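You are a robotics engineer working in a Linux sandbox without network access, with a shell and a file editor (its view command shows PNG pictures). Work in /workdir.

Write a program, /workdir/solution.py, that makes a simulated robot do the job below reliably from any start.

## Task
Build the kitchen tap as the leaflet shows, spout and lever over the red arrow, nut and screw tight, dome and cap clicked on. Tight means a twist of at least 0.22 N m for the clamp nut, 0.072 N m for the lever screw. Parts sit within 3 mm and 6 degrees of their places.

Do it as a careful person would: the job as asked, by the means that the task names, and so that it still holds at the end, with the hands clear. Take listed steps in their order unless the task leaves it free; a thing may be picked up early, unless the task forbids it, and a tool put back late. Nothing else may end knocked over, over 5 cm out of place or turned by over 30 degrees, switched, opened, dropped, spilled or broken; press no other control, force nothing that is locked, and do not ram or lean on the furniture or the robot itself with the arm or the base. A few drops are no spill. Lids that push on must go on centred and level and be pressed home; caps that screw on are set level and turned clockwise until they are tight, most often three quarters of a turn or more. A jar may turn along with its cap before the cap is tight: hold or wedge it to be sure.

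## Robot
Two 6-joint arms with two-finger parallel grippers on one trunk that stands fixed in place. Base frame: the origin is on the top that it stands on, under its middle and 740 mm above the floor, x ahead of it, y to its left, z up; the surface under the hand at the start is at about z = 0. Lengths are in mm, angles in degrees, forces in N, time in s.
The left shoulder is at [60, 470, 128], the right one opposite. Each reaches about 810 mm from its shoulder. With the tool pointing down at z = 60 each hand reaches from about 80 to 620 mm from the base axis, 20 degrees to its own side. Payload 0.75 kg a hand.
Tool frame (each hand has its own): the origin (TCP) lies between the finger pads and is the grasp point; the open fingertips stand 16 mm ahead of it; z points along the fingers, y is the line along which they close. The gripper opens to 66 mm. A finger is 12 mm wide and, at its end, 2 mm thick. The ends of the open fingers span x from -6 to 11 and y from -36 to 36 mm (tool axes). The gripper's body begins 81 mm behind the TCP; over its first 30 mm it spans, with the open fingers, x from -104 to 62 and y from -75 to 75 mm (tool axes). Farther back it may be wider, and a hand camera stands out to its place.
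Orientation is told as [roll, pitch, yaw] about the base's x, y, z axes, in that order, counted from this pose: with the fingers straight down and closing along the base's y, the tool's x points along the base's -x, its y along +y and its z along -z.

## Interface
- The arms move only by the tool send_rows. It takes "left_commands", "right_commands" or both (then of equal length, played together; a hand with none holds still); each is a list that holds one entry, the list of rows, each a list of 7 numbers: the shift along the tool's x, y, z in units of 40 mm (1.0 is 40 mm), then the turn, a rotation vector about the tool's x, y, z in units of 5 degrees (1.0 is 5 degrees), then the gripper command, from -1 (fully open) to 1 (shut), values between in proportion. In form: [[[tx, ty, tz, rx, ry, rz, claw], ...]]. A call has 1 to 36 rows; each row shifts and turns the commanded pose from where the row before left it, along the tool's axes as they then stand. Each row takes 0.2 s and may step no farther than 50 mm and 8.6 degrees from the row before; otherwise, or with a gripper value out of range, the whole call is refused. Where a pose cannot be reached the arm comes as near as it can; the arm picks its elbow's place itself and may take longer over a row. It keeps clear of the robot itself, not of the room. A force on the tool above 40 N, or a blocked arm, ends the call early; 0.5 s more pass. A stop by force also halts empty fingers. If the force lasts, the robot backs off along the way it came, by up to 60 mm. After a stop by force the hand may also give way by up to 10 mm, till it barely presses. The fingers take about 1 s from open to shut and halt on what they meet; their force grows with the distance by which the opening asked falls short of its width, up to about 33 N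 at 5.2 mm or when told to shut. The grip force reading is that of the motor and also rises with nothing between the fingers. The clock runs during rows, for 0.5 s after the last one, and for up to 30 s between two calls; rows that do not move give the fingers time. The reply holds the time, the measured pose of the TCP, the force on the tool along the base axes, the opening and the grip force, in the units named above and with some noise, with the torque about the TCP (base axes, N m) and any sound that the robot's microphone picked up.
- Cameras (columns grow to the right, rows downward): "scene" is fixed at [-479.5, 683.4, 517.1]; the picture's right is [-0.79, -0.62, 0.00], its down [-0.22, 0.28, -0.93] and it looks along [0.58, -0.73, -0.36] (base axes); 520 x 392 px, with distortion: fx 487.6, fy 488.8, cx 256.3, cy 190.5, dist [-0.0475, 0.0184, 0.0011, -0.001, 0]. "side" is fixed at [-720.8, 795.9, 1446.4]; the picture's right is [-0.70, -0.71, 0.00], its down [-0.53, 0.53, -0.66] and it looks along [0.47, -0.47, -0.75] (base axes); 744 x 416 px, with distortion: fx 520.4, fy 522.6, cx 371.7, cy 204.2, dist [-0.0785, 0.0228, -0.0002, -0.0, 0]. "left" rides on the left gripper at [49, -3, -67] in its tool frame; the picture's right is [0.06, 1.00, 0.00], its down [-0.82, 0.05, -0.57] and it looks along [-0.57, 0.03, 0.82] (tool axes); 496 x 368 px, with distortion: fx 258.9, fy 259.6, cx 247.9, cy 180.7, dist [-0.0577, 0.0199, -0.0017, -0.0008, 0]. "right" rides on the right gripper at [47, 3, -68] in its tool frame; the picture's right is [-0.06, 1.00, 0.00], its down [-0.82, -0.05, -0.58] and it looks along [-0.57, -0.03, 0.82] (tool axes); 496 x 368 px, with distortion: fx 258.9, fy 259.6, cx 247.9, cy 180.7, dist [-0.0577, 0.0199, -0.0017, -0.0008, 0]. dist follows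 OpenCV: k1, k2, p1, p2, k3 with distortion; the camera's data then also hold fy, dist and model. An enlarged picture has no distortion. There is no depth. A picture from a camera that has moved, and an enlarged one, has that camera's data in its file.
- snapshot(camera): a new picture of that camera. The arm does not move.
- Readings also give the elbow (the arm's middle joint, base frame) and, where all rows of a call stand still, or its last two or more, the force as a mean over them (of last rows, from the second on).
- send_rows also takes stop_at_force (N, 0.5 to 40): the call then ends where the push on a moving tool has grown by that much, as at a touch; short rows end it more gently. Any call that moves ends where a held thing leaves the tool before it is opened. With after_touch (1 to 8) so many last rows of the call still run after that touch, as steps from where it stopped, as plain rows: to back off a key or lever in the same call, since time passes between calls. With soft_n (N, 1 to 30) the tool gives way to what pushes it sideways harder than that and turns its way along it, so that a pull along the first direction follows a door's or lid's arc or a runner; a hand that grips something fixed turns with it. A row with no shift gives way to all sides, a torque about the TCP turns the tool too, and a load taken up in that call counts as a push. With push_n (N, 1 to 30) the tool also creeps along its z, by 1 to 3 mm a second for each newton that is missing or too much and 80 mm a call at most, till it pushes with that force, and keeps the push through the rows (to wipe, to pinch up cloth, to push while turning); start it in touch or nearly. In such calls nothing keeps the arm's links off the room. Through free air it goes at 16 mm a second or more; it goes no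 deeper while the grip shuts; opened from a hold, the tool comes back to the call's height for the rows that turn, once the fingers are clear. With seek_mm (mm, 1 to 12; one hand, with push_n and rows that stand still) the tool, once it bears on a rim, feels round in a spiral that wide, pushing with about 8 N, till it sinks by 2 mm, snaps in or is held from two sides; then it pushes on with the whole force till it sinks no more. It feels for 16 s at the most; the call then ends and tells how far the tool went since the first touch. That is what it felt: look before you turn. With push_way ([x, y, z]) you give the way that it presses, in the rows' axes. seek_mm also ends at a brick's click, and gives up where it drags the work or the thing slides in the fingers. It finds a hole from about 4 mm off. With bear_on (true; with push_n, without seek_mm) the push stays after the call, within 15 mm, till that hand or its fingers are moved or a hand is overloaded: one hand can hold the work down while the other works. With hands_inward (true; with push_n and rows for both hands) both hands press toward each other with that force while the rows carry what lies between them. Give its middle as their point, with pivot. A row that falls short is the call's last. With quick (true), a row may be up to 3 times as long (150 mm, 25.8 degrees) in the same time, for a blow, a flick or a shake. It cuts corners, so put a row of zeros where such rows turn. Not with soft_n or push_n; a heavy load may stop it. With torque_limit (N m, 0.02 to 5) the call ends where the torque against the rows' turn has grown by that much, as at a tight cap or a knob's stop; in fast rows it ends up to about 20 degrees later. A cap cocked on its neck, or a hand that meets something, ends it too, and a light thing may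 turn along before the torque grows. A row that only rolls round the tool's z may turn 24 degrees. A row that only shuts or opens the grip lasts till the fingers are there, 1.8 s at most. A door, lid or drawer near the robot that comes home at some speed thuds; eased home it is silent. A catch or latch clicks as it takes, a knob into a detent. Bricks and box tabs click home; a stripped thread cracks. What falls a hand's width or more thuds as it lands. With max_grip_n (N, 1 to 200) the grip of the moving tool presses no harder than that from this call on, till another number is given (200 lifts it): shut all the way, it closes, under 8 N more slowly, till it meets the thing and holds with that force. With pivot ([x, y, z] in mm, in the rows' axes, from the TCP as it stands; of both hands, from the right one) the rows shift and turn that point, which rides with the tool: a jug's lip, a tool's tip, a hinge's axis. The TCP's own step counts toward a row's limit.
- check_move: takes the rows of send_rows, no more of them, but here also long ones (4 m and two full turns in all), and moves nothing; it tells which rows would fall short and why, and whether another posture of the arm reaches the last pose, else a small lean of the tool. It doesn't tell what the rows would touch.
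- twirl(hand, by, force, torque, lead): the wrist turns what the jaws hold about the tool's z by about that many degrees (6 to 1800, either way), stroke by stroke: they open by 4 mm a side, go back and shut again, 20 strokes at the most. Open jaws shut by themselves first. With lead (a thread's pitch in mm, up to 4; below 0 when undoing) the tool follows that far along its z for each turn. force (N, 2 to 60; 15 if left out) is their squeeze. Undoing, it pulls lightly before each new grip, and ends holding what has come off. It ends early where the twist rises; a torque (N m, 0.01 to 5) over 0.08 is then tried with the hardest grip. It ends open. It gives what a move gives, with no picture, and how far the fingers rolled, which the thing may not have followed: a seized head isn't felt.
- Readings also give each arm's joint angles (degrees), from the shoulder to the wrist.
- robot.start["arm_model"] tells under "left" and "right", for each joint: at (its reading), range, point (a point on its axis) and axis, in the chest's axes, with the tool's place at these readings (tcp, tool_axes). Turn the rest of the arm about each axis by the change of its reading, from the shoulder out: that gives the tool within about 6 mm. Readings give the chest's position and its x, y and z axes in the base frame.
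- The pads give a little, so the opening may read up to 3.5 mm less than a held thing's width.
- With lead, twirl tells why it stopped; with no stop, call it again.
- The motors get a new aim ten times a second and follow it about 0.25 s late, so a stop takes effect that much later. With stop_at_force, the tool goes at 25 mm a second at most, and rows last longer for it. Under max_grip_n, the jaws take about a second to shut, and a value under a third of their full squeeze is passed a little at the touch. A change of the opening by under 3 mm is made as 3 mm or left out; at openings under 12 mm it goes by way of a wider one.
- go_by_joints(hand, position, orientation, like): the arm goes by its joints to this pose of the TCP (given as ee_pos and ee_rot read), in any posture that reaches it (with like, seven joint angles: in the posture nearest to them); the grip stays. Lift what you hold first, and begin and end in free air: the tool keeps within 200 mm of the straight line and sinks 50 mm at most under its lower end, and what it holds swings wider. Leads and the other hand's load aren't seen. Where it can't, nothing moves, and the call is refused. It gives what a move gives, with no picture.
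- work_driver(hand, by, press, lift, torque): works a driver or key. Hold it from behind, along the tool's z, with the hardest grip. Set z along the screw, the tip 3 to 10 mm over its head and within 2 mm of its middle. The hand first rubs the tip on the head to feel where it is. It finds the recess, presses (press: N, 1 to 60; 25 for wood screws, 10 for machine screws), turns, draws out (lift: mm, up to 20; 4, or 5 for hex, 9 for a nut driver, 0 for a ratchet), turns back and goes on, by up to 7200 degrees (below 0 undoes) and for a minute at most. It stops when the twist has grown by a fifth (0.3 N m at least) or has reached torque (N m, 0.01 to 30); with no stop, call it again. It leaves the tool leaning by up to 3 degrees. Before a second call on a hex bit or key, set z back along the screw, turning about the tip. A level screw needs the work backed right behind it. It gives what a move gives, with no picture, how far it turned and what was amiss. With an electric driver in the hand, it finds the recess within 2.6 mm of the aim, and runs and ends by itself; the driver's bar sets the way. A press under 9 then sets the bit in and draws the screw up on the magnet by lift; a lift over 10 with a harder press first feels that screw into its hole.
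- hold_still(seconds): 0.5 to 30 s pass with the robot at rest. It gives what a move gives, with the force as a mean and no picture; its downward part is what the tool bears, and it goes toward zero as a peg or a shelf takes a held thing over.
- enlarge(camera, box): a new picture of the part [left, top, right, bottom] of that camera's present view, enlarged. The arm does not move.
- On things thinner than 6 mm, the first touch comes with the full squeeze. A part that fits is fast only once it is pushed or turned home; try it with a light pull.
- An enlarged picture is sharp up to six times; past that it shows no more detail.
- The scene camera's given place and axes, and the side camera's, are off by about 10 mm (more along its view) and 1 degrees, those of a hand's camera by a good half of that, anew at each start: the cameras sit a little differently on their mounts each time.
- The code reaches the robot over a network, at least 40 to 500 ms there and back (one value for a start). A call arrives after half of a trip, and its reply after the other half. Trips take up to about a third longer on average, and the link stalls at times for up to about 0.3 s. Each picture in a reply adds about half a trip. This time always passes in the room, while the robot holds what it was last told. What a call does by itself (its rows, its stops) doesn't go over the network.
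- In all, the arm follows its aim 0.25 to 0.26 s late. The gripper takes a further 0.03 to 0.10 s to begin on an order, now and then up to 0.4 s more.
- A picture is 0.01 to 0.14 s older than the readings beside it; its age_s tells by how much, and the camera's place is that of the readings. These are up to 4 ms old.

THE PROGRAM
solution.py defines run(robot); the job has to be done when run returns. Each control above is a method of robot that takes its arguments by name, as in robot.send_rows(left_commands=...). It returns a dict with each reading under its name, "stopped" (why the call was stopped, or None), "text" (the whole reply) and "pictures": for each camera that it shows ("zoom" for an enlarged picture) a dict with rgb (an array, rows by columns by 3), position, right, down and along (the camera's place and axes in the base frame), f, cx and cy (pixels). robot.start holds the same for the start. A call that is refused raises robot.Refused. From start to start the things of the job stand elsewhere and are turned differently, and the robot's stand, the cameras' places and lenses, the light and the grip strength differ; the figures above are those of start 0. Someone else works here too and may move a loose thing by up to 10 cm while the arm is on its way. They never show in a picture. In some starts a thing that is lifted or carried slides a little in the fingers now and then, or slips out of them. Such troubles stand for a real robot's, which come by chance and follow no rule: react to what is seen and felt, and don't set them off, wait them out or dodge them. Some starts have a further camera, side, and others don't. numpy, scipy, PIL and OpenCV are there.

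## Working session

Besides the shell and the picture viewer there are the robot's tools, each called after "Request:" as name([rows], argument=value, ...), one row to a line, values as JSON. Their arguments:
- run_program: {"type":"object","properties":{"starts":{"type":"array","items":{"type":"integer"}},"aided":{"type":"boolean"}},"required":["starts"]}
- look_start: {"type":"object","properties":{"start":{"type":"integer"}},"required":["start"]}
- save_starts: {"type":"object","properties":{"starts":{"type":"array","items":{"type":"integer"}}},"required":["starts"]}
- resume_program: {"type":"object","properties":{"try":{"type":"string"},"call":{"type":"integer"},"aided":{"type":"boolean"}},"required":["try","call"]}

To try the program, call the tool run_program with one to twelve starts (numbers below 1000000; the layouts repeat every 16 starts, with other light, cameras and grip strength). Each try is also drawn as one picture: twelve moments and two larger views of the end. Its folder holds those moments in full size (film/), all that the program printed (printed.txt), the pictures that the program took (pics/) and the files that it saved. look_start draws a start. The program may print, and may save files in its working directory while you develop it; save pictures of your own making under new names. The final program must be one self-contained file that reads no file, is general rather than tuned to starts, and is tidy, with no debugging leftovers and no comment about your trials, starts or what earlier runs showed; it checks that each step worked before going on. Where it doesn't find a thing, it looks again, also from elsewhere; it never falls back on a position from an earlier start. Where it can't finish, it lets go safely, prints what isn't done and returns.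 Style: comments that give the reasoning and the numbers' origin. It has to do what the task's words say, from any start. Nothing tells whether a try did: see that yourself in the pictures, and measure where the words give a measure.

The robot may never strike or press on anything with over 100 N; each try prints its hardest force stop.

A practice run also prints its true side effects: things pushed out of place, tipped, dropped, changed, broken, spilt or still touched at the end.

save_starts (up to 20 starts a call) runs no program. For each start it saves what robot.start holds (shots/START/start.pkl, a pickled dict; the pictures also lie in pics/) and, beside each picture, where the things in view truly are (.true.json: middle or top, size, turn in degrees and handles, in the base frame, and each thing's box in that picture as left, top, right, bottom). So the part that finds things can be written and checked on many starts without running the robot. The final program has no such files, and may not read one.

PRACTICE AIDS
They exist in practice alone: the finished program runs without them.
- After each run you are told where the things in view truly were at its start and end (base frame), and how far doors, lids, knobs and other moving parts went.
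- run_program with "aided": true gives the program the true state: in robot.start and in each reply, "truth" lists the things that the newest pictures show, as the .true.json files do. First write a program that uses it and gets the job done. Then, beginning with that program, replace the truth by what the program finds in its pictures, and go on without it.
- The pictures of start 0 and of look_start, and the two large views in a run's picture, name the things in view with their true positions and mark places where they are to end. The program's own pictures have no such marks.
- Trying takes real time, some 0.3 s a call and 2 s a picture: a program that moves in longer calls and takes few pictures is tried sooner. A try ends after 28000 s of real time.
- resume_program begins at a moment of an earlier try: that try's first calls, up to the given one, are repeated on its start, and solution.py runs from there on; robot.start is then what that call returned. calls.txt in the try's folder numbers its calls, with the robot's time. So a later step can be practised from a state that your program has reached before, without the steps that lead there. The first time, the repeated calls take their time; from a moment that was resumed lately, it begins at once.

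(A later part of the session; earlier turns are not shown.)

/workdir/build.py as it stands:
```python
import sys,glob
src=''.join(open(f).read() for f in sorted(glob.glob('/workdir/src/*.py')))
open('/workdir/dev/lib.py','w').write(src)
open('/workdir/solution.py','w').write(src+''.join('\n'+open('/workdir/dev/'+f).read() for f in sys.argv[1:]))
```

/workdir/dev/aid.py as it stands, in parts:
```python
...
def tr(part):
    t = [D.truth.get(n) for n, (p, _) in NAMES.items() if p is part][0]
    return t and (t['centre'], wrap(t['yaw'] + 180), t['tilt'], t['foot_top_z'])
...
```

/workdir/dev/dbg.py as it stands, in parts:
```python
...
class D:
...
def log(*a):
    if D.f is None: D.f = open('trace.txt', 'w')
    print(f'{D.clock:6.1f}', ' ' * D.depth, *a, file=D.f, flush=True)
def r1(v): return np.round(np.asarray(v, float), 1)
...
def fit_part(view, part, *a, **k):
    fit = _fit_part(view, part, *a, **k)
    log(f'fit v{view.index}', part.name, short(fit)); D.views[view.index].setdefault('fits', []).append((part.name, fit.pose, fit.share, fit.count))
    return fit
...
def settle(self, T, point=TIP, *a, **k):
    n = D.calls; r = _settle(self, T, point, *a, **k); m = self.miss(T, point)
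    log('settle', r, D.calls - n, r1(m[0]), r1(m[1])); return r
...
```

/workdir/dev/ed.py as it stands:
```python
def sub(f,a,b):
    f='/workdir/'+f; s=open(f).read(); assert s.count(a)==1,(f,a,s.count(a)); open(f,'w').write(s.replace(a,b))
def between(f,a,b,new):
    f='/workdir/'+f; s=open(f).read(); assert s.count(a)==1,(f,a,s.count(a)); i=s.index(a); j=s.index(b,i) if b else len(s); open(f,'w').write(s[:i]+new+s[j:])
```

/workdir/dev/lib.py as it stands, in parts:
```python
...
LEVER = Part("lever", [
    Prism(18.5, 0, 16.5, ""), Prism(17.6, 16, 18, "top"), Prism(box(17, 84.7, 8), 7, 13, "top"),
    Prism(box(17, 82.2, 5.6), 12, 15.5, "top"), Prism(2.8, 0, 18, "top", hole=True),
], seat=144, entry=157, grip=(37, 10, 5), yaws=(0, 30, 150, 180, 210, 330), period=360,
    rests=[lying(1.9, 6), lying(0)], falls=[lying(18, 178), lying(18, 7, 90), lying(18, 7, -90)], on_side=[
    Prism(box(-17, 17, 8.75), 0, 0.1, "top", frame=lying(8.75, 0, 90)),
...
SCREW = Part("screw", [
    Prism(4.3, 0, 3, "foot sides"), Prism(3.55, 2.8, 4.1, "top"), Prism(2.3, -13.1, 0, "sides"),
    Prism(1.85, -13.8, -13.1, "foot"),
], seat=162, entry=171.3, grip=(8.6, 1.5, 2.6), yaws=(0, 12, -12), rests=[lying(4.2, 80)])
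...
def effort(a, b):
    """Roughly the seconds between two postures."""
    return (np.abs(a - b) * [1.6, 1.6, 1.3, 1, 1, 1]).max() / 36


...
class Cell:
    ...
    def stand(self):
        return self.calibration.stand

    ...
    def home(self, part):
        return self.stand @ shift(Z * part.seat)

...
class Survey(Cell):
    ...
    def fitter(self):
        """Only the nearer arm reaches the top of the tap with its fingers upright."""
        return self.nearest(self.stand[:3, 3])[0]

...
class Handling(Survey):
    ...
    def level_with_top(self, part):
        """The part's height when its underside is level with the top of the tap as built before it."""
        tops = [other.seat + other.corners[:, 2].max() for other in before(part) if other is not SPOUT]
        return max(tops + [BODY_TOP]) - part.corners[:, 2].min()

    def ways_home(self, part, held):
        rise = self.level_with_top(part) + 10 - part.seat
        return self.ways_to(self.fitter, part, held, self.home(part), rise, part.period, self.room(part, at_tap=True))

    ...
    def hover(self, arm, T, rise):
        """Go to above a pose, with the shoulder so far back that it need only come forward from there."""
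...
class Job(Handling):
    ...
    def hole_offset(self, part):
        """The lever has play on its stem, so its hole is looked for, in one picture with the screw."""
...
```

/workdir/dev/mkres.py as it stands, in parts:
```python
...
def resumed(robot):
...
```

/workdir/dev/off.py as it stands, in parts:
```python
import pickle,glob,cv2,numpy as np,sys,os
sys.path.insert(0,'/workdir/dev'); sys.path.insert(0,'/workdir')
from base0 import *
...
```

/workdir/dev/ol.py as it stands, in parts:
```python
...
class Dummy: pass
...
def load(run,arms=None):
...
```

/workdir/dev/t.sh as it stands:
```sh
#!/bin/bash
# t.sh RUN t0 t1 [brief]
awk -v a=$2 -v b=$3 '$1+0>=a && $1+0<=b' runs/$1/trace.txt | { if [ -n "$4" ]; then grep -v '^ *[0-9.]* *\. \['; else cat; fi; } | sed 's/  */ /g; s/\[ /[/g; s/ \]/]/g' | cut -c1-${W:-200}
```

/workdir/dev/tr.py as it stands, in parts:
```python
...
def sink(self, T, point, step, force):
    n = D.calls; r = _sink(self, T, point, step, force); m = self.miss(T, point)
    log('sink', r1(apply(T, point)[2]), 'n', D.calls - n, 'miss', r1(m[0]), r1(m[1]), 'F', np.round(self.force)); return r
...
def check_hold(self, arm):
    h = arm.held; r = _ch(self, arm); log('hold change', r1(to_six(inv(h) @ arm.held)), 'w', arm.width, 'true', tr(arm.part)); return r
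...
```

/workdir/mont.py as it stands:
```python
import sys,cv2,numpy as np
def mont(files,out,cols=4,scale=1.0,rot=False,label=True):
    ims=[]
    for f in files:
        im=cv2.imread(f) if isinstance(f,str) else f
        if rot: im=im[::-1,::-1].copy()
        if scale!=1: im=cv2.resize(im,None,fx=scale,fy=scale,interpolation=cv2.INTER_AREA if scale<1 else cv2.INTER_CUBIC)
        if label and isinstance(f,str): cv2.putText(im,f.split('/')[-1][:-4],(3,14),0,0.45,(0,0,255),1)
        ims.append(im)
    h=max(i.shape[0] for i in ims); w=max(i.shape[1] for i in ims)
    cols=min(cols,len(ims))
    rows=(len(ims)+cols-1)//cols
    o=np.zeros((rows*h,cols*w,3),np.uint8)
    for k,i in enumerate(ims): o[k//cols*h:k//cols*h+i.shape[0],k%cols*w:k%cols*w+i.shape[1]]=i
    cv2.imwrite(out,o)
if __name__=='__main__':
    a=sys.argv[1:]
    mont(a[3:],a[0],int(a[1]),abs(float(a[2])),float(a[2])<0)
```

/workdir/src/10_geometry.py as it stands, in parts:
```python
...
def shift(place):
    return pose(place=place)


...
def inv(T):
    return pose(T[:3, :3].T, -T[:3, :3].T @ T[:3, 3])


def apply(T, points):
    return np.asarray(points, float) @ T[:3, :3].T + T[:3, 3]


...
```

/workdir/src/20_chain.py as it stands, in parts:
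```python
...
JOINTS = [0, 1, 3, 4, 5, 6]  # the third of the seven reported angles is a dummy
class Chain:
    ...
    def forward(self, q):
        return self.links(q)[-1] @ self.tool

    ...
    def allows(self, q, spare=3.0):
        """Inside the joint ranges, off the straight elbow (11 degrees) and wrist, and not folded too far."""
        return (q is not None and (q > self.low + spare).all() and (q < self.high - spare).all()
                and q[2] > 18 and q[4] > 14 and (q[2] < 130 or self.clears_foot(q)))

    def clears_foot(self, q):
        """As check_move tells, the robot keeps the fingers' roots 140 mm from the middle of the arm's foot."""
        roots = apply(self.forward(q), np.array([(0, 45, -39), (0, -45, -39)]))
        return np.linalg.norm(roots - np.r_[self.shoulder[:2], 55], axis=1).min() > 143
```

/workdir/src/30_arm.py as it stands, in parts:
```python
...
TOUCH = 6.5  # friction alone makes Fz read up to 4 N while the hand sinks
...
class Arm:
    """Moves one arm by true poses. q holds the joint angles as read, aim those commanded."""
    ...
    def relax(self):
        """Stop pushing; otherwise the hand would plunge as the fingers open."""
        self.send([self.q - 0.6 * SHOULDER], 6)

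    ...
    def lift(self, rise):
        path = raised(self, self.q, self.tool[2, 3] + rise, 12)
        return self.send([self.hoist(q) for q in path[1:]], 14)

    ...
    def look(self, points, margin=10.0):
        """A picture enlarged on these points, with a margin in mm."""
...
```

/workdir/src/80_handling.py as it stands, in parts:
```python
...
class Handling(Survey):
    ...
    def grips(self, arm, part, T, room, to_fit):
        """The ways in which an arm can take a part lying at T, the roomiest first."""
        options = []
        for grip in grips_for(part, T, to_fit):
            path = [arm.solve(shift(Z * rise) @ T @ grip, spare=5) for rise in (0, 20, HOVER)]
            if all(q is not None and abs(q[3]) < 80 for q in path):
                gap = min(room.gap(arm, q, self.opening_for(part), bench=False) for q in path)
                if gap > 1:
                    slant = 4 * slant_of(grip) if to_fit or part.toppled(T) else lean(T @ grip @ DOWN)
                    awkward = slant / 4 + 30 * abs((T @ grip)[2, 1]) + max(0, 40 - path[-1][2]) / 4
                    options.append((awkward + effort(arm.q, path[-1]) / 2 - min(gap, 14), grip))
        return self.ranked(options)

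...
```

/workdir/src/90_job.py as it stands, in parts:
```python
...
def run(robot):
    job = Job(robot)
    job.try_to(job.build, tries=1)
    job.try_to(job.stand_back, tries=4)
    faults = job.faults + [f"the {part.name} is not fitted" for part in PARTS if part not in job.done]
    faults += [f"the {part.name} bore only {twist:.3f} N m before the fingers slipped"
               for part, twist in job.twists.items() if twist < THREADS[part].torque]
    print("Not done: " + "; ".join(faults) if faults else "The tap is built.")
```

```bash
cd /workdir && cat > dev/t27.py <<'EOF'
from ol import *
rb=Dummy(); rb.start=pickle.load(open('/workdir/shots/0/start.pkl','rb')); arms={s:Arm(rb,s) for s in('left','right')}
def f(s,q):
    c=arms[s].chain
    return np.linalg.norm(apply(c.forward(q), np.array([(0, 45, -39), (0, -45, -39)])) - np.r_[c.shoulder[:2], 55], axis=1).min()
for d in sorted(glob.glob('runs/0[34]*_start*')):
    try: L=pickle.load(open(d+'/log.pkl','rb'))
    except Exception: continue
    best=[]
    for e in L:
        r=e[2]
        if 'left_joint angles' not in r: continue
        for s in arms:
            q=np.array(r[s+'_joint angles'])[JOINTS]
            if q[2]>135: best.append((f(s,q),s,r['clock'],q.round().tolist(),r[s+'_width']))
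    if best and min(best)[0]<160: print(d[5:],round(min(best)[0]),*min(best)[1:])
EOF
export OMP_NUM_THREADS=1; python3 dev/t27.py; cat dev/smoke.py | head -80
```

```text
033_start104 139 left 261.6 [39.0, -30.0, 150.0, -1.0, 58.0, 57.0] 66.0
033_start107 153 left 434.5 [54.0, -18.0, 150.0, 1.0, 48.0, -50.0] 50.7
034_start111 160 right 1763.8 [17.0, -21.0, 155.0, -3.0, 45.0, 21.0] 37.8
034_start118 145 right 883.9 [80.0, -23.0, 155.0, -7.0, 52.0, -4.0] 52.8
038_start120 134 left 247.6 [38.0, -34.0, 149.0, -1.0, 63.0, 104.0] 66.1
038_start123 142 right 723.5 [81.0, -17.0, 151.0, 7.0, 46.0, 95.0] 35.7
038_start128 155 left 534.5 [55.0, -18.0, 151.0, 0.0, 47.0, -45.0] 50.8
041_start134 146 right 902.4 [80.0, -22.0, 156.0, -7.0, 50.0, -4.0] 36.6
041_start136 147 left 277.2 [39.0, -26.0, 154.0, -1.0, 51.0, 33.0] 66.0
041_start139 144 right 905.4 [82.0, -17.0, 151.0, 8.0, 46.0, -84.0] 52.9
041_start152 147 left 270.3 [40.0, -24.0, 155.0, -1.0, 48.0, -27.0] 66.0
041_start168 150 left 276.3 [40.0, -28.0, 153.0, -1.0, 55.0, -21.0] 53.3
"""runs solution.py against a kinematic stand-in with vision stubbed: catches plain coding slips"""
import sys,os,pickle,json,glob,numpy as np
os.makedirs('/tmp/smoke',exist_ok=True); os.chdir('/tmp/smoke')
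G={'__name__':'sol'}; exec(compile(open('/workdir/solution.py').read(),'/workdir/solution.py','exec'),G); globals().update({k:v for k,v in G.items() if k!='__name__'})
k=int(sys.argv[1]); truth={}
for f in glob.glob(f'/workdir/shots/{k}/pics/*.true.json'):
    j=json.load(open(f)); truth.update({t['name']:t for t in (j if isinstance(j,list) else j['things'])})
class R:
    class Refused(Exception): pass
    def __init__(s):
        s.start=pickle.load(open(f'/workdir/shots/{k}/start.pkl','rb')); s.start['truth']=list(truth.values()); s.t=0; s.turned=0
        s.ch={d:Chain(s.start,d) for d in('left','right')}; s.T={d:c.tool for d,c in s.ch.items()}; s.w={d:66 for d in s.ch}
    def reply(s):
        r=dict(clock=s.t,stopped=None,text='',heard='snap')
        for d,c in s.ch.items():
            q=c.inverse(s.T[d]); r.update({d+'_joint angles':np.insert(q,2,0).tolist(),d+'_ee_pos':s.T[d][:3,3].tolist(),d+'_ee_rot':Rotation.from_matrix((s.T[d]@DOWN)[:3,:3]).as_euler('xyz',degrees=True).tolist(),d+'_force':[0,0,1.],d+'_moment':[0,0,.5*(s.turned>900 and s.w[d]<50)],d+'_width':s.w[d]})
        return r
    def send_rows(s,**kw):
        for d in s.ch:
            for row in kw.get(d+'_commands',[[]])[0]:
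                row=np.array(row); assert np.linalg.norm(row[:3])*40<=50 and np.linalg.norm(row[3:6])*5<=(8.6 if row[:5].any() else 24),row
                s.T[d]=s.T[d]@pose(rot(row[3:6]*5),row[:3]*40); s.t+=.2
                if 'torque_limit' in kw: s.turned+=row[5]*5
                c=D.cell; a=c.arms[d=='right']; p=a.part or PARTS[min(len(c.done),8)]; s.w[d]=p.span if row[6]>.99 else (1-row[6])*33
        s.t+=.7; return s.reply()
    def go_by_joints(s,hand,position,orientation,like):
        s.T[hand]=pose(Rotation.from_euler('xyz',orientation,degrees=True).as_matrix(),position)@DOWN; return s.reply()
    def hold_still(s,seconds): return s.reply()
    def snapshot(s,camera): return dict(pictures={camera:s.start['pictures'][camera]},text='')
    def enlarge(s,camera,box):
        p=dict(s.start['pictures'][camera])
        if camera in s.ch:
            C=s.T[camera]@inv(s.ch[camera].tool)@camera_pose(p); p.update(position=C[:3,3],right=C[:3,0],down=C[:3,1],along=C[:3,2])
        return dict(pictures={'zoom':p},text='')
d=truth['cross screwdriver']['centre']; S=pose(rot(Z*90),[d[0]-129,d[1]+245,0])
G['spot_stand']=lambda v:S; Calibration.add_stand=Calibration.add_fingers=lambda *a:True
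G['_fit_part']=lambda v,p,g,*a,**k:Fit(g[0],1.,50,np.eye(6))
Job.feel_screw=lambda s,f=Job.feel_screw:(s.fitter.__setattr__('sink',lambda *a:3.2),f(s),s.fitter.__delattr__('sink'))[1]
def _lead(c,part,chart,tried): return apply(TP[part],part.mark)*[1,1,0]
TP={p:true_pose(truth[n]) for n,(p,_) in NAMES.items()}
Job.lead=_lead
G['identify']=lambda v,pl,parts,lost=None:min(((p,TP[p]) for p in parts),key=lambda i:np.linalg.norm((apply(i[1],i[0].mark)-pl)[:2]))
G['_wh']=lambda v,p,T:T; G['_fl']=lambda v,p,g:Fit(g[0],1.,50,np.eye(6)); N=[0]
def _aimed(v,T,r): N[0]+=1; return T@turn(Z*12/N[0]**2)
G['aimed']=_aimed
def _mc(views,known,body):
    c=D.cell; pl=dict(c.places); aided_survey(c); c.places=pl; cl=c.clutter.copy(); cl[:,2]=np.round(cl[:,2]/8)*8; return cl,np.ones(BENCH_SIZE//5,bool)
G['map_clutter']=_mc
G['run'](R()); os.system('tail -n 14 trace.txt | cut -c1-170' if 'Traceback' in open('trace.txt').read() else 'tail -n 1 trace.txt')
```

```bash
cd /workdir && python3 - <<'EOF'
import sys; sys.path.insert(0,'/workdir/dev')
from ed import *
sub('src/20_chain.py','(q[2] < 130 or self.clears_foot(q)))','(q[2] < 130 or self.off_foot(q) > 3))')
sub('src/20_chain.py','''    def clears_foot(self, q):
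        """As check_move tells, the robot keeps the fingers' roots 140 mm from the middle of the arm's foot."""''','''    def off_foot(self, q):
        """The room to spare: as check_move tells, the fingers' roots must stay 140 mm from the arm's foot."""''')
sub('src/20_chain.py','axis=1).min() > 143','axis=1).min() - 140')
sub('src/80_handling.py','''                    options.append((awkward + effort(arm.q, path[-1]) / 2 - min(gap, 14), grip))''','''                    gap = min(gap, 14, arm.chain.off_foot(path[0]))
                    options.append((awkward + effort(arm.q, path[-1]) / 2 - gap, grip))''')
EOF
sed -n 50,66p src/20_chain.py; W=150 bash dev/t.sh 041_start138 930 1115 brief | grep -E "!!|>>|hold change|sink|take\(|set_down|=====|RESULT|put_on|fit v" | cut -c1-130 | head -40; grep "RESULT lever" runs/041_start138/trace.txt | head -2
```

```text
        at_home = swing(a[4], a[3], self.tool[:3, 2])
        d[4] = math.copysign(d[4], at_home) - at_home
        pitch = rot(a[4] * d[4])
        d[3] = swing(a[3], pitch @ a[5], rest @ a[5])
        d[5] = swing(a[5], a[4], (rot(a[3] * d[3]) @ pitch).T @ rest @ a[4])
        return wrap(self.home + d)

    def allows(self, q, spare=3.0):
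        """Inside the joint ranges, off the straight elbow (11 degrees) and wrist, and not folded too far."""
        return (q is not None and (q > self.low + spare).all() and (q < self.high - spare).all()
                and q[2] > 18 and q[4] > 14 and (q[2] < 130 or self.off_foot(q) > 3))

    def off_foot(self, q):
        """The room to spare: as check_move tells, the fingers' roots must stay 140 mm from the arm's foot."""
        roots = apply(self.forward(q), np.array([(0, 45, -39), (0, -45, -39)]))
        return np.linalg.norm(roots - np.r_[self.shoulder[:2], 55], axis=1).min() - 140
 951.3 sink 4.6 n 2 miss [0.3 1.2 0.4] [-0. -0.2 0.1] F [-1. 3. 3.]
 954.8 fit v153 screw Fit([150.1 3.8 30.9] h77.3 l78.8 s0.87 n60)
 954.8 hold change [1.4 -0.1 -0. -0.3 0.4 -1.] w 7.8 true ([147.0, -2.0, 30.0], 29.0, 79, [23.0, 37.0])
 954.8 put_on(screw) #744
 964.8 fit v154 screw Fit([281.3 11.2 190.4] h30.2 l0.4 s0.78 n54)
 964.8 hold change [0.3 -0.3 -0. -0. 0. -0.1] w 7.8 true ([280.0, 11.0, 186.0], 19.0, 1, [177.0, 195.0])
 969.8 fit v155 screw Fit([281.3 10.3 184.3] h29.8 l0.6 s0.83 n57)
 969.8 hold change [-0.4 0.7 -0. 0.1 -0.1 0.4] w 7.8 true ([280.0, 10.0, 180.0], 19.0, 1, [171.0, 189.0])
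 969.8 fit v156 lever Fit([281. 10.1 143.6] h90.0 l3.7 s0.82 n63)
 981.6 sink 152.5 n 14 miss [-0.1 0.3 -3.9] [-0.5 0.1 -0.2] F [0. -6. 7.]
 984.9 fit v157 screw Fit([280.9 11.4 191.4] h30.1 l0.2 s0.79 n53)
 984.9 hold change [-0.1 -0.1 0. -0. -0.2 -0.1] w 7.8 true ([280.0, 11.0, 187.0], 19.0, 1, [178.0, 196.0])
 986.6 fit v158 screw Fit([280.6 11.1 185.7] h29.9 l0.1 s0.79 n53)
 986.6 hold change [-0.2 0.1 -0. -0.1 0. -0.3] w 7.8 true ([280.0, 11.0, 182.0], 18.0, 1, [173.0, 191.0])
 986.6 fit v159 lever Fit([280.8 9.8 143.5] h90.0 l4.0 s0.85 n67)
1001.5 sink 152.5 n 18 miss [-0.6 0.1 -3.5] [-0.3 0.6 -0.3] F [-2. -8. 13.]
1004.8 fit v160 screw Fit([279.8 11.2 191.5] h29.9 l1.0 s0.79 n55)
1004.8 hold change [0.8 0.2 0. 0. -0.3 0.1] w 7.8 true ([278.0, 11.0, 187.0], 18.0, 1, [178.0, 196.0])
1008.2 fit v161 screw Fit([280.9 11. 183.1] h30.6 l0.7 s0.86 n60)
1008.2 hold change [-0.1 -0.2 0. 0.1 0.4 0.2] w 7.8 true ([280.0, 11.0, 179.0], 19.0, 1, [170.0, 188.0])
1008.2 fit v162 lever Fit([280.8 10. 143.7] h90.0 l3.9 s0.82 n65)
1025.4 sink 152.5 n 21 miss [-0.4 0.1 -4.] [-0.9 0.1 -0.7] F [0. -5. 8.]
1028.7 fit v163 screw Fit([280.9 11.8 189.7] h30.3 l0.4 s0.86 n59)
1028.7 hold change [-0.4 0.3 -0. -0. -0.1 -0.1] w 7.8 true ([280.0, 12.0, 185.0], 18.0, 1, [176.0, 194.0])
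1032.1 fit v164 screw Fit([281. 10.8 183.4] h29.9 l0.3 s0.84 n56)
1032.1 hold change [-0.3 0.2 -0. 0. -0.2 0.1] w 7.8 true ([280.0, 11.0, 179.0], 18.0, 1, [170.0, 189.0])
1032.1 fit v165 lever Fit([281. 9.6 143.8] h89.9 l4.1 s0.82 n63)
1046.4 sink 152.5 n 17 miss [-0. 0.1 -3.9] [-0.1 0.2 -0.] F [1. -5. 7.]
1049.9 fit v166 screw Fit([279.4 11. 190.7] h29.9 l0.5 s0.80 n55)
1049.9 hold change [-0.4 0.1 -0. -0.1 0. -0.2] w 7.8 true ([278.0, 11.0, 187.0], 18.0, 1, [178.0, 196.0])
1053.2 fit v167 screw Fit([281.4 10.7 185.9] h29.9 l0.3 s0.81 n56)
1053.2 hold change [0. 0.1 0. 0. -0.1 0.] w 7.8 true ([280.0, 11.0, 182.0], 18.0, 1, [173.0, 191.0])
1053.2 fit v168 lever Fit([280.7 9.7 143.7] h90.0 l3.9 s0.82 n66)
1069.1 sink 152.5 n 19 miss [-0.1 0. -3.6] [-0.6 0.7 -0.3] F [1. -7. 12.]
1072.4 fit v169 screw Fit([278.8 10.5 190.1] h30.1 l0.5 s0.78 n52)
1072.4 hold change [-0.1 -0.7 0. -0.2 0. -0.7] w 7.8 true ([278.0, 11.0, 186.0], 18.0, 1, [177.0, 195.0])
1075.8 fit v170 screw Fit([280.6 10.8 181.3] h30.4 l1.0 s0.78 n54)
1075.8 hold change [0.2 0.4 0. 0.2 -0. 0.6] w 7.8 true ([280.0, 11.0, 177.0], 18.0, 1, [168.0, 187.0])
1075.8 fit v171 lever Fit([280.6 9.7 143.6] h90.0 l3.9 s0.83 n65)
1091.5 sink 152.5 n 19 miss [-1. 0.5 -3.4] [-0.9 0.6 -0.7] F [0. -11. 14.]
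 886.5  RESULT lever [-0.7 -0.4 -0.5] h0.4 l4.5 ([280.0, 43.0, 151.0], 90.0, 4, [138.0, 164.0]) 
1812.3    RESULT lever [ 0.6 -0.3  1.5] h-1.3 l3.8 ([281.0, 44.0, 153.0], 89.0, 0, [144.0, 162.0]) snap
```

```bash
cd /workdir && for d in runs/03[348]_* runs/041_*; do echo -n "${d:5} "; awk '/===== screw/{on=1} /tighten\(screw/{on=0} on && /sink 152.5/' $d/trace.txt | sed 's/\[/ /g; s/\]/ /g' | awk '{printf "%s/%s ", $9, $NF}'; echo; done
```

```text
033_start100 
033_start101 
033_start102 
033_start103 
033_start104 
033_start105 
033_start106 
033_start107 
033_start108 
033_start109 
034_start110 
034_start111 -1.8/7. 
034_start112 -0.5/9. 
034_start113 -1.5/7. 
034_start114 -0.8/11. 
034_start115 -0.4/4. 
034_start116 
034_start117 -3.7/8. -3.3/8. -4.1/8. -0.3/2. 
034_start118 -3.8/8. -1.2/9. 
034_start119 -3.9/7. -3.6/12. -0.8/7. 
038_start120 
038_start121 -3.6/8. -3.7/8. -3.6/13. -0.6/12. 
038_start122 -1.3/10. 
038_start123 -3.4/8. -3./8. 
038_start124 -0.9/9. 
038_start125 -2.9/8. 
038_start126 -0.4/10. 
038_start127 -2.1/7. 
038_start128 -3.4/9. -4./8. -4.3/9. -4.1/8. -4.1/11. -4./11. -3.8/7. 0./3. 
038_start129 -4.2/7. -4./8. -4.2/11. -2.7/7. 
041_start130 -1.8/7. 
041_start131 -0.3/8. 
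041_start132 -0.3/10. 
041_start134 -1./9. 
041_start136 -2.3/8. 
041_start138 -3.9/7. -3.5/13. -4./8. -3.9/7. -3.6/12. -3.4/14. -8./8. -0.9/7. 
041_start139 -2.1/11. 
041_start143 -0.7/8. 
041_start152 -1./7. 
041_start168 -3.8/8. -0.2/5. 
```

```bash
cd /workdir && cat dev/mkres.py; cat dev/x9.py; grep -n "put_on(screw\|===== screw" runs/041_start138/trace.txt runs/038_start128/trace.txt runs/038_start129/trace.txt runs/038_start121/trace.txt runs/034_start117/trace.txt| cut -c1-140
```

```text
"""mkres.py RUN CALL -> dev/res.py: state to resume from"""
import sys,pickle,base64,zlib
run='/workdir/runs/'+sys.argv[1]; n=int(sys.argv[2])
L=pickle.load(open(run+'/log.pkl','rb')); S=pickle.load(open(run+'/state.pkl','rb'))
start={k:v for k,v in L[0][2].items() if k!='truth'}; truth={}
for _,_,r in L[:n+1]:
    for t in r.get('truth',[]): truth[t['name']]=t
last=[r for _,_,r in L[:n+1] if 'left_ee_pos' in r][-1]
st=dict(start=start,last={k:v for k,v in last.items() if k!='truth'},errors=S['errors'],stand=S['stand'],truth=truth,snap=S.get('snaps',{}).get(n+1),clutter=S['clutter'].astype('int16'))
open('/workdir/dev/res.py','w').write('import base64, zlib\nRES = pickle.loads(zlib.decompress(base64.b85decode(%r)))\n'%base64.b85encode(zlib.compress(pickle.dumps(st)))+'''
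def resumed(robot):
    robot.start = RES['start']; D.L[0] = ('start', {}, copy.deepcopy(RES['start']))
    for n, p in robot.start['pictures'].items(): p['rgb'] = np.zeros((392, 520, 3) if n == 'scene' else (368, 496, 3), np.uint8)
    c = Job(robot); D.truth = RES['truth'] | D.truth; c.calibration = Calibration(c.arms, RES['stand']); c.clutter = RES['clutter'].astype(float)
    for a in c.arms: a.set_errors(RES['errors'][a.side]); a.read(RES['last']); a.aim = a.q.copy(); a.opening = a.width
    s = RES['snap']; by = {p.name: p for p in PARTS}
    if s:
        for a in c.arms: a.aim, a.opening, p, a.held = s[a.side]; a.part = by.get(p)
        c.places = {by[n]: T for n, T in s['places'].items()}; c.done = [by[n] for n in s['done']]
    else:
        aided_survey(c)
        for a in c.arms: a.resync()
    return c
''')
print(L[n][0],L[n][2].get('clock'),bool(st['snap']))
trace(Job, 'roll_over', 'any_place')
def main(robot):
    global ROLL
    c = resumed(robot); c.bench_top = np.ones(BENCH_SIZE // 5, bool); c.bench_top[115:] = False
    part = [p for p in PARTS if p not in c.places][0]; c.first_seen = {p: np.eye(4) for p in PARTS}; c.last_seen[part] = np.array(tr(part)[0])
    def once():
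        c.need(part)
        if part.toppled(c.places[part]): c.bring(part)
    for ROLL in range(4):
        c.try_to(once, tries=2)
        robot.snapshot(camera='scene'); D.views.append(dict(side='scene', clock=D.clock))
        log('RIGHTED', part.name, ROLL, tr(part), short(c.places.get(part)))
        if tr(part)[2] < 20: break
runs/041_start138/trace.txt:672: 886.5  ===== screw ([306.0, -267.0, 3.0], 134.0, 80, [-4.0, 11.0]) #699
runs/041_start138/trace.txt:727: 954.8  put_on(screw) #744
runs/041_start138/trace.txt:937:1135.3  ===== screw ([148.0, 65.0, 3.0], -146.0, 80, [-4.0, 11.0]) #944
runs/041_start138/trace.txt:954:1147.0  put_on(screw) #955
runs/038_start128/trace.txt:676:1078.8  ===== screw ([152.0, 98.0, 4.0], 174.0, 79, [-3.0, 10.0]) #674
runs/038_start128/trace.txt:695:1100.8  put_on(screw) #687
runs/038_start128/trace.txt:916:1371.3  ===== screw ([104.0, 119.0, 3.0], 105.0, 80, [-4.0, 11.0]) #900
runs/038_start128/trace.txt:933:1385.7  put_on(screw) #911
runs/038_start129/trace.txt:713:1025.9  ===== screw ([198.0, -181.0, 3.0], 84.0, 80, [-4.0, 11.0]) #716
runs/038_start129/trace.txt:767:1089.8  put_on(screw) #759
runs/038_start121/trace.txt:621: 958.0  ===== screw ([113.0, 9.0, 3.0], 85.0, 80, [-4.0, 11.0]) #637
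runs/038_start121/trace.txt:671:1009.8  put_on(screw) #672
runs/034_start117/trace.txt:672: 841.3  ===== screw ([237.0, -166.0, 3.0], -7.0, 80, [-4.0, 11.0]) #670
runs/034_start117/trace.txt:726: 897.8  put_on(screw) #713
```

```bash
cd /workdir && cat > dev/x11.py <<'EOF'
def main(robot):
    c = resumed(robot); arm, part = c.fitter, SCREW
    top, foot = c.level_with_top(part), Z * part.corners[:, 2].min()
    for dx, dy in [(0, 0), (-0.7, 0), (-1.4, 0), (0, 0), (-0.7, 0), (-0.7, 0.8), (-0.7, -0.8), (0, 0.8), (0, -0.8), (-0.7, 0), (0, 0), (-1.4, 0), (0.7, 0)]:
        aside, goals = np.zeros(3), c.ways_home(part, arm.held)
        at = lambda height: shift(aside + Z * (height - part.seat)) @ goals[0] @ inv(arm.held)
        c.hover(arm, at(top - 10), 24)
        c.check_hold(arm)
        arm.settle(at(top + 9), apply(arm.held, foot), across=1.0, tries=5)
        c.check_hold(arm)
        hole = c.hole_offset(part)
        aside = hole + c.stand[:3, :3] @ [dx, dy, 0]
        arm.sink(at(part.entry - 5), apply(arm.held, foot), 0.9, TOUCH)
        height = (arm.tool @ arm.held)[2, 3]
        tip = apply(arm.tool @ arm.held, foot)
        v = arm.look([apply(c.stand, Z * 165)], 22)
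        log('TRY', dx, dy, 'hole', r1(hole), 'left', r1(height - part.entry + 5), 'tip', r1(tip - c.stand[:3, 3]), 'F', np.round(arm.force), tr(SCREW), tr(LEVER), len(D.views) - 1)
        arm.relax(); arm.lift(top + 10 - height)
EOF
python3 dev/mkres.py 041_start138 743 && python3 build.py dbg.py aid.py tr.py x5.py res.py x11.py; sed -n 741,746p runs/041_start138/calls.txt | cut -c1-150
```

```text
enlarge None True
741 952.9 s send_rows
742 954.8 s send_rows
743 954.9 s enlarge
744 963.6 s send_rows
745 964.8 s send_rows
746 964.9 s enlarge
```

Request:
resume_program(try="041_start138", call=743, aided=true)

```text
start 138: the program ran to its end; ended at 1236 s after 349 calls; force stops 0; side effects: tap screw is still touched; picture: runs/042_start138/film.png
truly, at the start (base frame, mm): base ring middle [82.0, 176.0, 5.0], turned -64.0 degrees; tap spout middle [417.0, 39.0, 28.0], turned 97.0 degrees; slip ring middle [215.0, 270.0, 15.0], turned -90.0 degrees; tap cartridge middle [303.0, -216.0, 33.0], turned 23.0 degrees; tap lever middle [49.0, -270.0, 7.0], turned -100.0 degrees; clamp nut middle [72.0, -114.0, 7.0], turned 96.0 degrees; dome cover middle [503.0, -299.0, 12.0], turned -162.0 degrees; lever screw middle [306.0, -267.0, 3.0], turned -46.0 degrees; lever cap middle [357.0, -112.0, 5.0], turned -165.0 degrees; cross screwdriver middle [409.0, -234.0, 106.0], turned 92.0 degrees; leaflet middle [606.0, 30.0, 133.0], turned -93.0 degrees
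truly, at the end (base frame, mm): base ring middle [280.0, 11.0, 55.0], turned 69.0 degrees; tap spout middle [269.0, 93.0, 101.0], turned -82.0 degrees; slip ring middle [280.0, 11.0, 109.0], turned 110.0 degrees; tap cartridge middle [280.0, 9.0, 124.0], turned -90.0 degrees; tap lever middle [280.0, 43.0, 151.0], turned -90.0 degrees; clamp nut middle [280.0, 10.0, 122.0], turned -134.0 degrees; dome cover middle [280.0, 10.0, 124.0], turned -121.0 degrees; lever screw middle [280.0, 11.0, 182.0], turned -163.0 degrees; lever cap middle [357.0, -112.0, 5.0], turned -165.0 degrees; cross screwdriver middle [409.0, -234.0, 106.0], turned 92.0 degrees; leaflet middle [606.0, 30.0, 133.0], turned -93.0 degrees
```

```bash
cd /workdir; grep -E "TRY|!!|>>" runs/042_start138/trace.txt | sed 's/  */ /g' | cut -c1-220
```

```text
 982.1 TRY 0 0 hole [-0.4 -0.2 0. ] left 3.7 tip [ -0.3 -0.7 156.2] F [ 1. -4. 8.] ([280.0, 11.0, 166.0], 19.0, 1, [157.0, 175.0]) ([280.0, 43.0, 151.0], 90.0, 4, [138.0, 164.0]) 3
1003.5 TRY -0.7 0 hole [-0.7 -0.1 0. ] left 2.4 tip [ -0.7 -1.1 154.9] F [-0. -5. 7.] ([280.0, 10.0, 165.0], 18.0, 1, [156.0, 174.0]) ([280.0, 44.0, 153.0], 90.0, 3, [143.0, 163.0]) 7
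1026.9 TRY -1.4 0 hole [-0.9 -0.2 0. ] left 2.5 tip [ -0.1 -1.6 155. ] F [ 1. -6. 8.] ([281.0, 10.0, 165.0], 18.0, 2, [156.0, 174.0]) ([280.0, 44.0, 153.0], 90.0, 2, [144.0, 163.0]) 11
1048.2 TRY 0 0 hole [-0.8 -0.2 0. ] left 2.3 tip [ -0.1 -0.8 154.8] F [ 1. -12. 12.] ([281.0, 10.0, 165.0], 18.0, 1, [156.0, 174.0]) ([280.0, 44.0, 153.0], 90.0, 1, [144.0, 163.0]) 15
1069.5 TRY -0.7 0 hole [-0.5 -0.2 0. ] left 2.7 tip [ 0.2 -1. 155.2] F [ 2. -5. 8.] ([281.0, 10.0, 165.0], 18.0, 1, [156.0, 174.0]) ([280.0, 44.0, 153.0], 90.0, 1, [144.0, 162.0]) 19
1093.0 TRY -0.7 0.8 hole [-0.8 -0.2 0. ] left 3.6 tip [ -1.6 -0.8 156.1] F [ 0. -5. 8.] ([279.0, 10.0, 166.0], 18.0, 1, [157.0, 175.0]) ([280.0, 43.0, 151.0], 90.0, 4, [138.0, 164.0]) 23
1110.0 TRY -0.7 -0.8 hole [-0.8 -0.1 0. ] left 1.7 tip [ 0.1 -1.3 154.2] F [-0. -6. 7.] ([281.0, 10.0, 165.0], 18.0, 1, [156.0, 174.0]) ([280.0, 44.0, 153.0], 90.0, 1, [144.0, 162.0]) 27
1131.2 TRY 0 0.8 hole [-0.4 -0.1 0. ] left 2.5 tip [ -1.1 -0.8 155. ] F [ 1. -10. 12.] ([280.0, 10.0, 165.0], 17.0, 2, [156.0, 174.0]) ([280.0, 44.0, 153.0], 90.0, 2, [143.0, 163.0]) 31
1149.1 TRY 0 -0.8 hole [-0.5 -0.4 0. ] left 3.2 tip [ 0.2 -0.3 155.7] F [-1. -7. 10.] ([281.0, 11.0, 166.0], 18.0, 1, [157.0, 175.0]) ([280.0, 43.0, 151.0], 90.0, 4, [138.0, 164.0]) 35
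1172.6 TRY -0.7 0 hole [-0.5 -0.3 0. ] left 2.4 tip [ 0.4 -1.1 154.9] F [-1. -7. 15.] ([281.0, 10.0, 165.0], 17.0, 1, [156.0, 174.0]) ([280.0, 44.0, 153.0], 90.0, 0, [144.0, 162.0]) 39
1193.1 TRY 0 0 hole [-0.5 -0.2 0. ] left 4.0 tip [ -0.5 -0. 156.5] F [ 0. -6. 7.] ([280.0, 11.0, 166.0], 17.0, 1, [157.0, 175.0]) ([280.0, 43.0, 151.0], 90.0, 4, [138.0, 164.0]) 43
1215.2 TRY -1.4 0 hole [-0.5 -0.2 0. ] left 2.2 tip [ -0.3 -1.4 154.7] F [ 0. -6. 8.] ([281.0, 10.0, 165.0], 17.0, 1, [156.0, 174.0]) ([280.0, 44.0, 153.0], 90.0, 0, [144.0, 162.0]) 47
1233.8 TRY 0.7 0 hole [-0.5 0. 0. ] left 2.4 tip [ -0.4 0.3 154.9] F [ 0. -7. 8.] ([281.0, 11.0, 166.0], 17.0, 2, [157.0, 175.0]) ([280.0, 44.0, 151.0], 90.0, 4, [139.0, 163.0]) 51
```

```bash
cd /workdir && python3 - <<'EOF'
import sys; sys.path.insert(0,'/workdir/dev')
from ed import *
between('src/90_job.py','    def hole_offset','    def straddle','''    def hole_offset(self, part):
        """Where the stem's hole is, by the lever, in one picture with the screw.

        The loose lever droops, so the stem is under the middle of its socket, 1 mm behind its hole.
        """
        if part is not SCREW:
            return np.zeros(3)
        view = self.fitter.look(self.home(SCREW)[:3, 3], 22)
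        fit = fit_part(view, LEVER, [self.places[LEVER]], 3, [2, 2, 1, 1.5, 1.5, 1])
        offset = (apply(fit.pose, Z * 6) - self.stand[:3, 3]) * [1, 1, 0]
        return offset.clip(-2, 2) * (fit.share > 0.6)

''')
EOF
python3 build.py dbg.py aid.py tr.py x5.py && export OMP_NUM_THREADS=1 && timeout 300 python3 dev/smoke.py 8 2>&1 | tail -3; W=160 bash dev/t.sh 041_start131 1280 1720 brief | grep -E "!!|>>|BEST|take\(|set_down|=====|RESULT" | cut -c1-160 | head -40;  W=160 bash dev/t.sh 041_start143 350 400 brief | cut -c1-160 | head -20
```

```text
1332.7  cpu 63
The tap is built.
1284.0 take(left,lever,[-3.7 0. 20.8] h-0.0 l180.0) #813
1298.7 BEST v179 lever Fit([140.1 40.1 2.2] h-44.3 l6.4 s0.97 n89) mark [141.4 38.7 18.6] true ([164.0, 16.0, 7.0], -44.0, 6, [-7.0, 22.0]) [('leve', 0.97)]
1309.3 !! take the fingers do not get down round the lever
1314.8 ===== lever ([164.0, 16.0, 7.0], -44.0, 6, [-7.0, 22.0]) #828
1314.8 take(left,lever,[-3.7 0. 20.8] h-0.0 l180.0) #828
1316.4 BEST v180 lever Fit([140.4 40.2 2.3] h-44.3 l6.4 s0.91 n84) mark [141.7 38.9 18.7] true ([164.0, 16.0, 7.0], -44.0, 6, [-7.0, 22.0]) [('leve', 0.91)]
1333.9 >> send_rows stopped in row 5 (left hand): the held thing left the tool; the commanded pose is now the measured one
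1333.9 !! put_on the left arm was stopped on its way: stopped in row 5 (left hand): the held thing left the tool; the commanded pose is now the measured one
1339.0 ===== lever ([176.0, 58.0, 9.0], -36.0, 178, [-2.0, 19.0]) #845
1346.3 BEST v187 lever Fit([149.7 76.7 14.6] h-35.2 l176.9 s0.65 n113) mark [149.4 77.6 -1.8] true ([176.0, 58.0, 9.0], -36.0, 178, [-2.0, 19.0]) [('leve', 0.65
1346.3 take(left,lever,[-5.5 3.2 -2.4] h150.0 l53.1) #853
1360.7 BEST v188 lever Fit([150.6 77.3 17.1] h-36.3 l178.6 s0.70 n87) mark [150.4 77.7 0.6] true ([176.0, 58.0, 9.0], -36.0, 178, [-2.0, 19.0]) [('leve', 0.7)]
1383.5 set_down(left,[150. 100. 68.3] h40.2 l66.8) #874
1428.6 BEST v194 lever Fit([143.9 166.1 14.4] h-2.6 l178.5 s0.68 n119) mark [143.5 166.1 -2.1] true ([176.0, 165.0, 9.0], -2.0, 178, [-2.0, 19.0]) [('leve', 0.6
1428.6 take(left,lever,[-6.1 0. -2.6] h180.0 l51.5) #901
1439.0 BEST v195 lever Fit([145.3 166.3 17.5] h-2.6 l178.9 s0.77 n101) mark [145. 166.4 1.] true ([176.0, 165.0, 9.0], -2.0, 178, [-2.0, 19.0]) [('leve', 0.77)]
1459.1 set_down(left,[150. 100. 73.5] h-14.7 l64.5) #919
1501.7 BEST v201 lever Fit([134.4 116. 22.8] h-5.5 l88.5 s0.80 n66) mark [132.9 99.6 23.2] true ([167.0, 104.0, 15.0], -5.0, 90, [-10.0, 40.0]) [('leve', 0.8), 
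1501.7 take(left,lever,[-6.6 23.1 9.6] h7.2 l91.5) #946
1505.9 BEST v202 lever Fit([137.1 114.7 24.7] h-5.6 l99.6 s0.78 n42) mark [135. 98.6 22.] true ([167.0, 104.0, 15.0], -5.0, 90, [-10.0, 40.0]) [('leve', 0.78)]
1505.9 !! relook the lever has turned
1505.9 !! take the lever has turned
1505.9 !! bring the lever has turned
1512.0 ===== lever ([167.0, 104.0, 15.0], -5.0, 90, [-10.0, 40.0]) #951
1512.0 take(left,lever,[-8.7 22.1 5.1] h12.1 l80.4) #951
1513.9 BEST v203 lever Fit([135.6 114.9 25.2] h-5.7 l101.8 s0.84 n49) mark [133.2 98.9 21.8] true ([167.0, 104.0, 15.0], -5.0, 90, [-10.0, 40.0]) [('leve', 0.84
1529.0 set_down(left,[150. 100. 13.7] h140.2 l47.9) #964
1574.1 BEST v209 lever Fit([153.2 104.8 16.3] h145.8 l178.0 s0.78 n137) mark [153.6 104.5 -0.1] true ([125.0, 124.0, 9.0], 146.0, 0, [0.0, 18.0]) [('leve', 0.78
1574.1 take(right,lever,[-2.2 -1.3 -4.1] h-150.0 l32.0) #992
1588.0 BEST v210 lever Fit([153.3 106.3 16.3] h143.6 l179.7 s0.50 n74) mark [153.3 106.3 -0.2] true ([125.0, 124.0, 9.0], 146.0, 0, [0.0, 18.0]) [('leve', 0.5)]
1588.0 !! relook the lever is not where it was
1588.0 !! take the lever is not where it was
1588.0 !! bring the lever is not where it was
1593.6 ===== lever ([125.0, 124.0, 9.0], 146.0, 0, [0.0, 18.0]) #999
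1608.2 BEST v216 lever Fit([153.3 104.7 2.9] h145.3 l0.7 s0.82 n127) mark [153.1 104.8 19.4] true ([125.0, 124.0, 9.0], 146.0, 0, [0.0, 18.0]) [('leve', 0.82), 
1608.2 take(left,lever,[-3.2 1.8 20.8] h-30.0 l180.0) #1009
1613.4 BEST v217 lever Fit([153.2 105.1 1.3] h145.3 l0.4 s0.83 n85) mark [153.1 105.1 17.8] true ([125.0, 124.0, 9.0], 146.0, 0, [0.0, 18.0]) [('leve', 0.83)]
1626.4 set_down(left,[150. 60. 1.9] h135.0 l6.0) #1021
1645.9 take(left,lever,[3.7 0. 20.8] h180.0 l180.0) #1035
1651.8 BEST v220 lever Fit([149.5 59.4 2.] h135.6 l5.7 s0.92 n143) mark [148.3 60.6 18.4] true ([124.0, 83.0, 7.0], 136.0, 6, [-7.0, 22.0]) [('leve', 0.92)]
 353.3 fit v115 spout Fit([275.2 10. 57.8] h92.5 l2.1 s0.91 n88)
 353.3 RESULT spout [-0.7 0. -1.2] h2.4 l2.1 ([280.0, 94.0, 101.0], 90.0, 2, [54.0, 147.0]) 
 353.3 point(spout) #269
 353.3 bearing(spout) #269
 356.3 bearing -> -1.50
 356.3 ===== slip ring ([215.0, 270.0, 15.0], 90.0, 0, [12.0, 17.0]) #271
 356.3 locate(slip ring) #271
 356.3 locate -> True
 356.3 take(left,slip ring,[-3.6 1. 16.8] h-15.0 l180.0) #271
 360.9 relook(left,slip ring) #272
 360.9 BEST v117 slip ring Fit([210.7 271.1 11.9] h0.0 l0.6 s0.89 n105) mark [210.7 271.1 16.9] true ([215.0, 270.0, 15.0], 90.0, 0, [12.0, 17.0]) [('slip', 0.8
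 365.5 settle True 4 [-0.4 0.8 -1.1] [0.3 0.1 0.2]
 368.1 sink 13.4 n 3 miss [0.8 -0.3 2.1] [-0.2 -0.3 0.1] F [-0. 1. 1.]
 369.5 grip [0.] 200 w 59.8 F [-1. 1. 0.] tip [206.4 271.8 11.2]
 369.5 !! take the slip ring is not between the fingers
 369.5 recover() #281
 372.5 grip [69.8] 200 w 66.0 F [-1. 1. 0.] tip [206.4 271.8 11.2]
 374.6 ===== slip ring ([215.0, 270.0, 15.0], 90.0, 0, [12.0, 17.0]) #284
 374.6 locate(slip ring) #284
 376.4 search(.,.,.,(0,50.00)) #290
```

```bash
cd /workdir && python3 - <<'EOF'
import sys; sys.path.insert(0,'/workdir/dev')
from ed import *
sub('src/90_job.py','''    print("Not done: " + "; ".join(faults) if faults else "The tap is built.")''','''    borne = " and ".join(f"the {part.name} bore {twist:.3f} N m" for part, twist in job.twists.items())
    print("Not done: " + "; ".join(faults) if faults else f"The tap is built; {borne}.")''')
EOF
python3 build.py dbg.py aid.py tr.py x5.py && export OMP_NUM_THREADS=1 && timeout 300 python3 dev/smoke.py 6 2>&1 | tail -2; python3 build.py; tail -12 solution.py; grep -n "open(\|truth\|pickle" solution.py; awk 'length>125' solution.py | wc -l; md5sum solution.py
```

```text
1568.5  cpu 82
Not done: the cap lies where neither hand can take it; the cap is not fitted
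            self.park(arm)


def run(robot):
    job = Job(robot)
    job.try_to(job.build, tries=1)
    job.try_to(job.stand_back, tries=4)
    faults = job.faults + [f"the {part.name} is not fitted" for part in PARTS if part not in job.done]
    faults += [f"the {part.name} bore only {twist:.3f} N m before the fingers slipped"
               for part, twist in job.twists.items() if twist < THREADS[part].torque]
    borne = " and ".join(f"the {part.name} bore {twist:.3f} N m" for part, twist in job.twists.items())
    print("Not done: " + "; ".join(faults) if faults else f"The tap is built; {borne}.")
2
f073fbf6c669191def811fb1a348d756  solution.py
```

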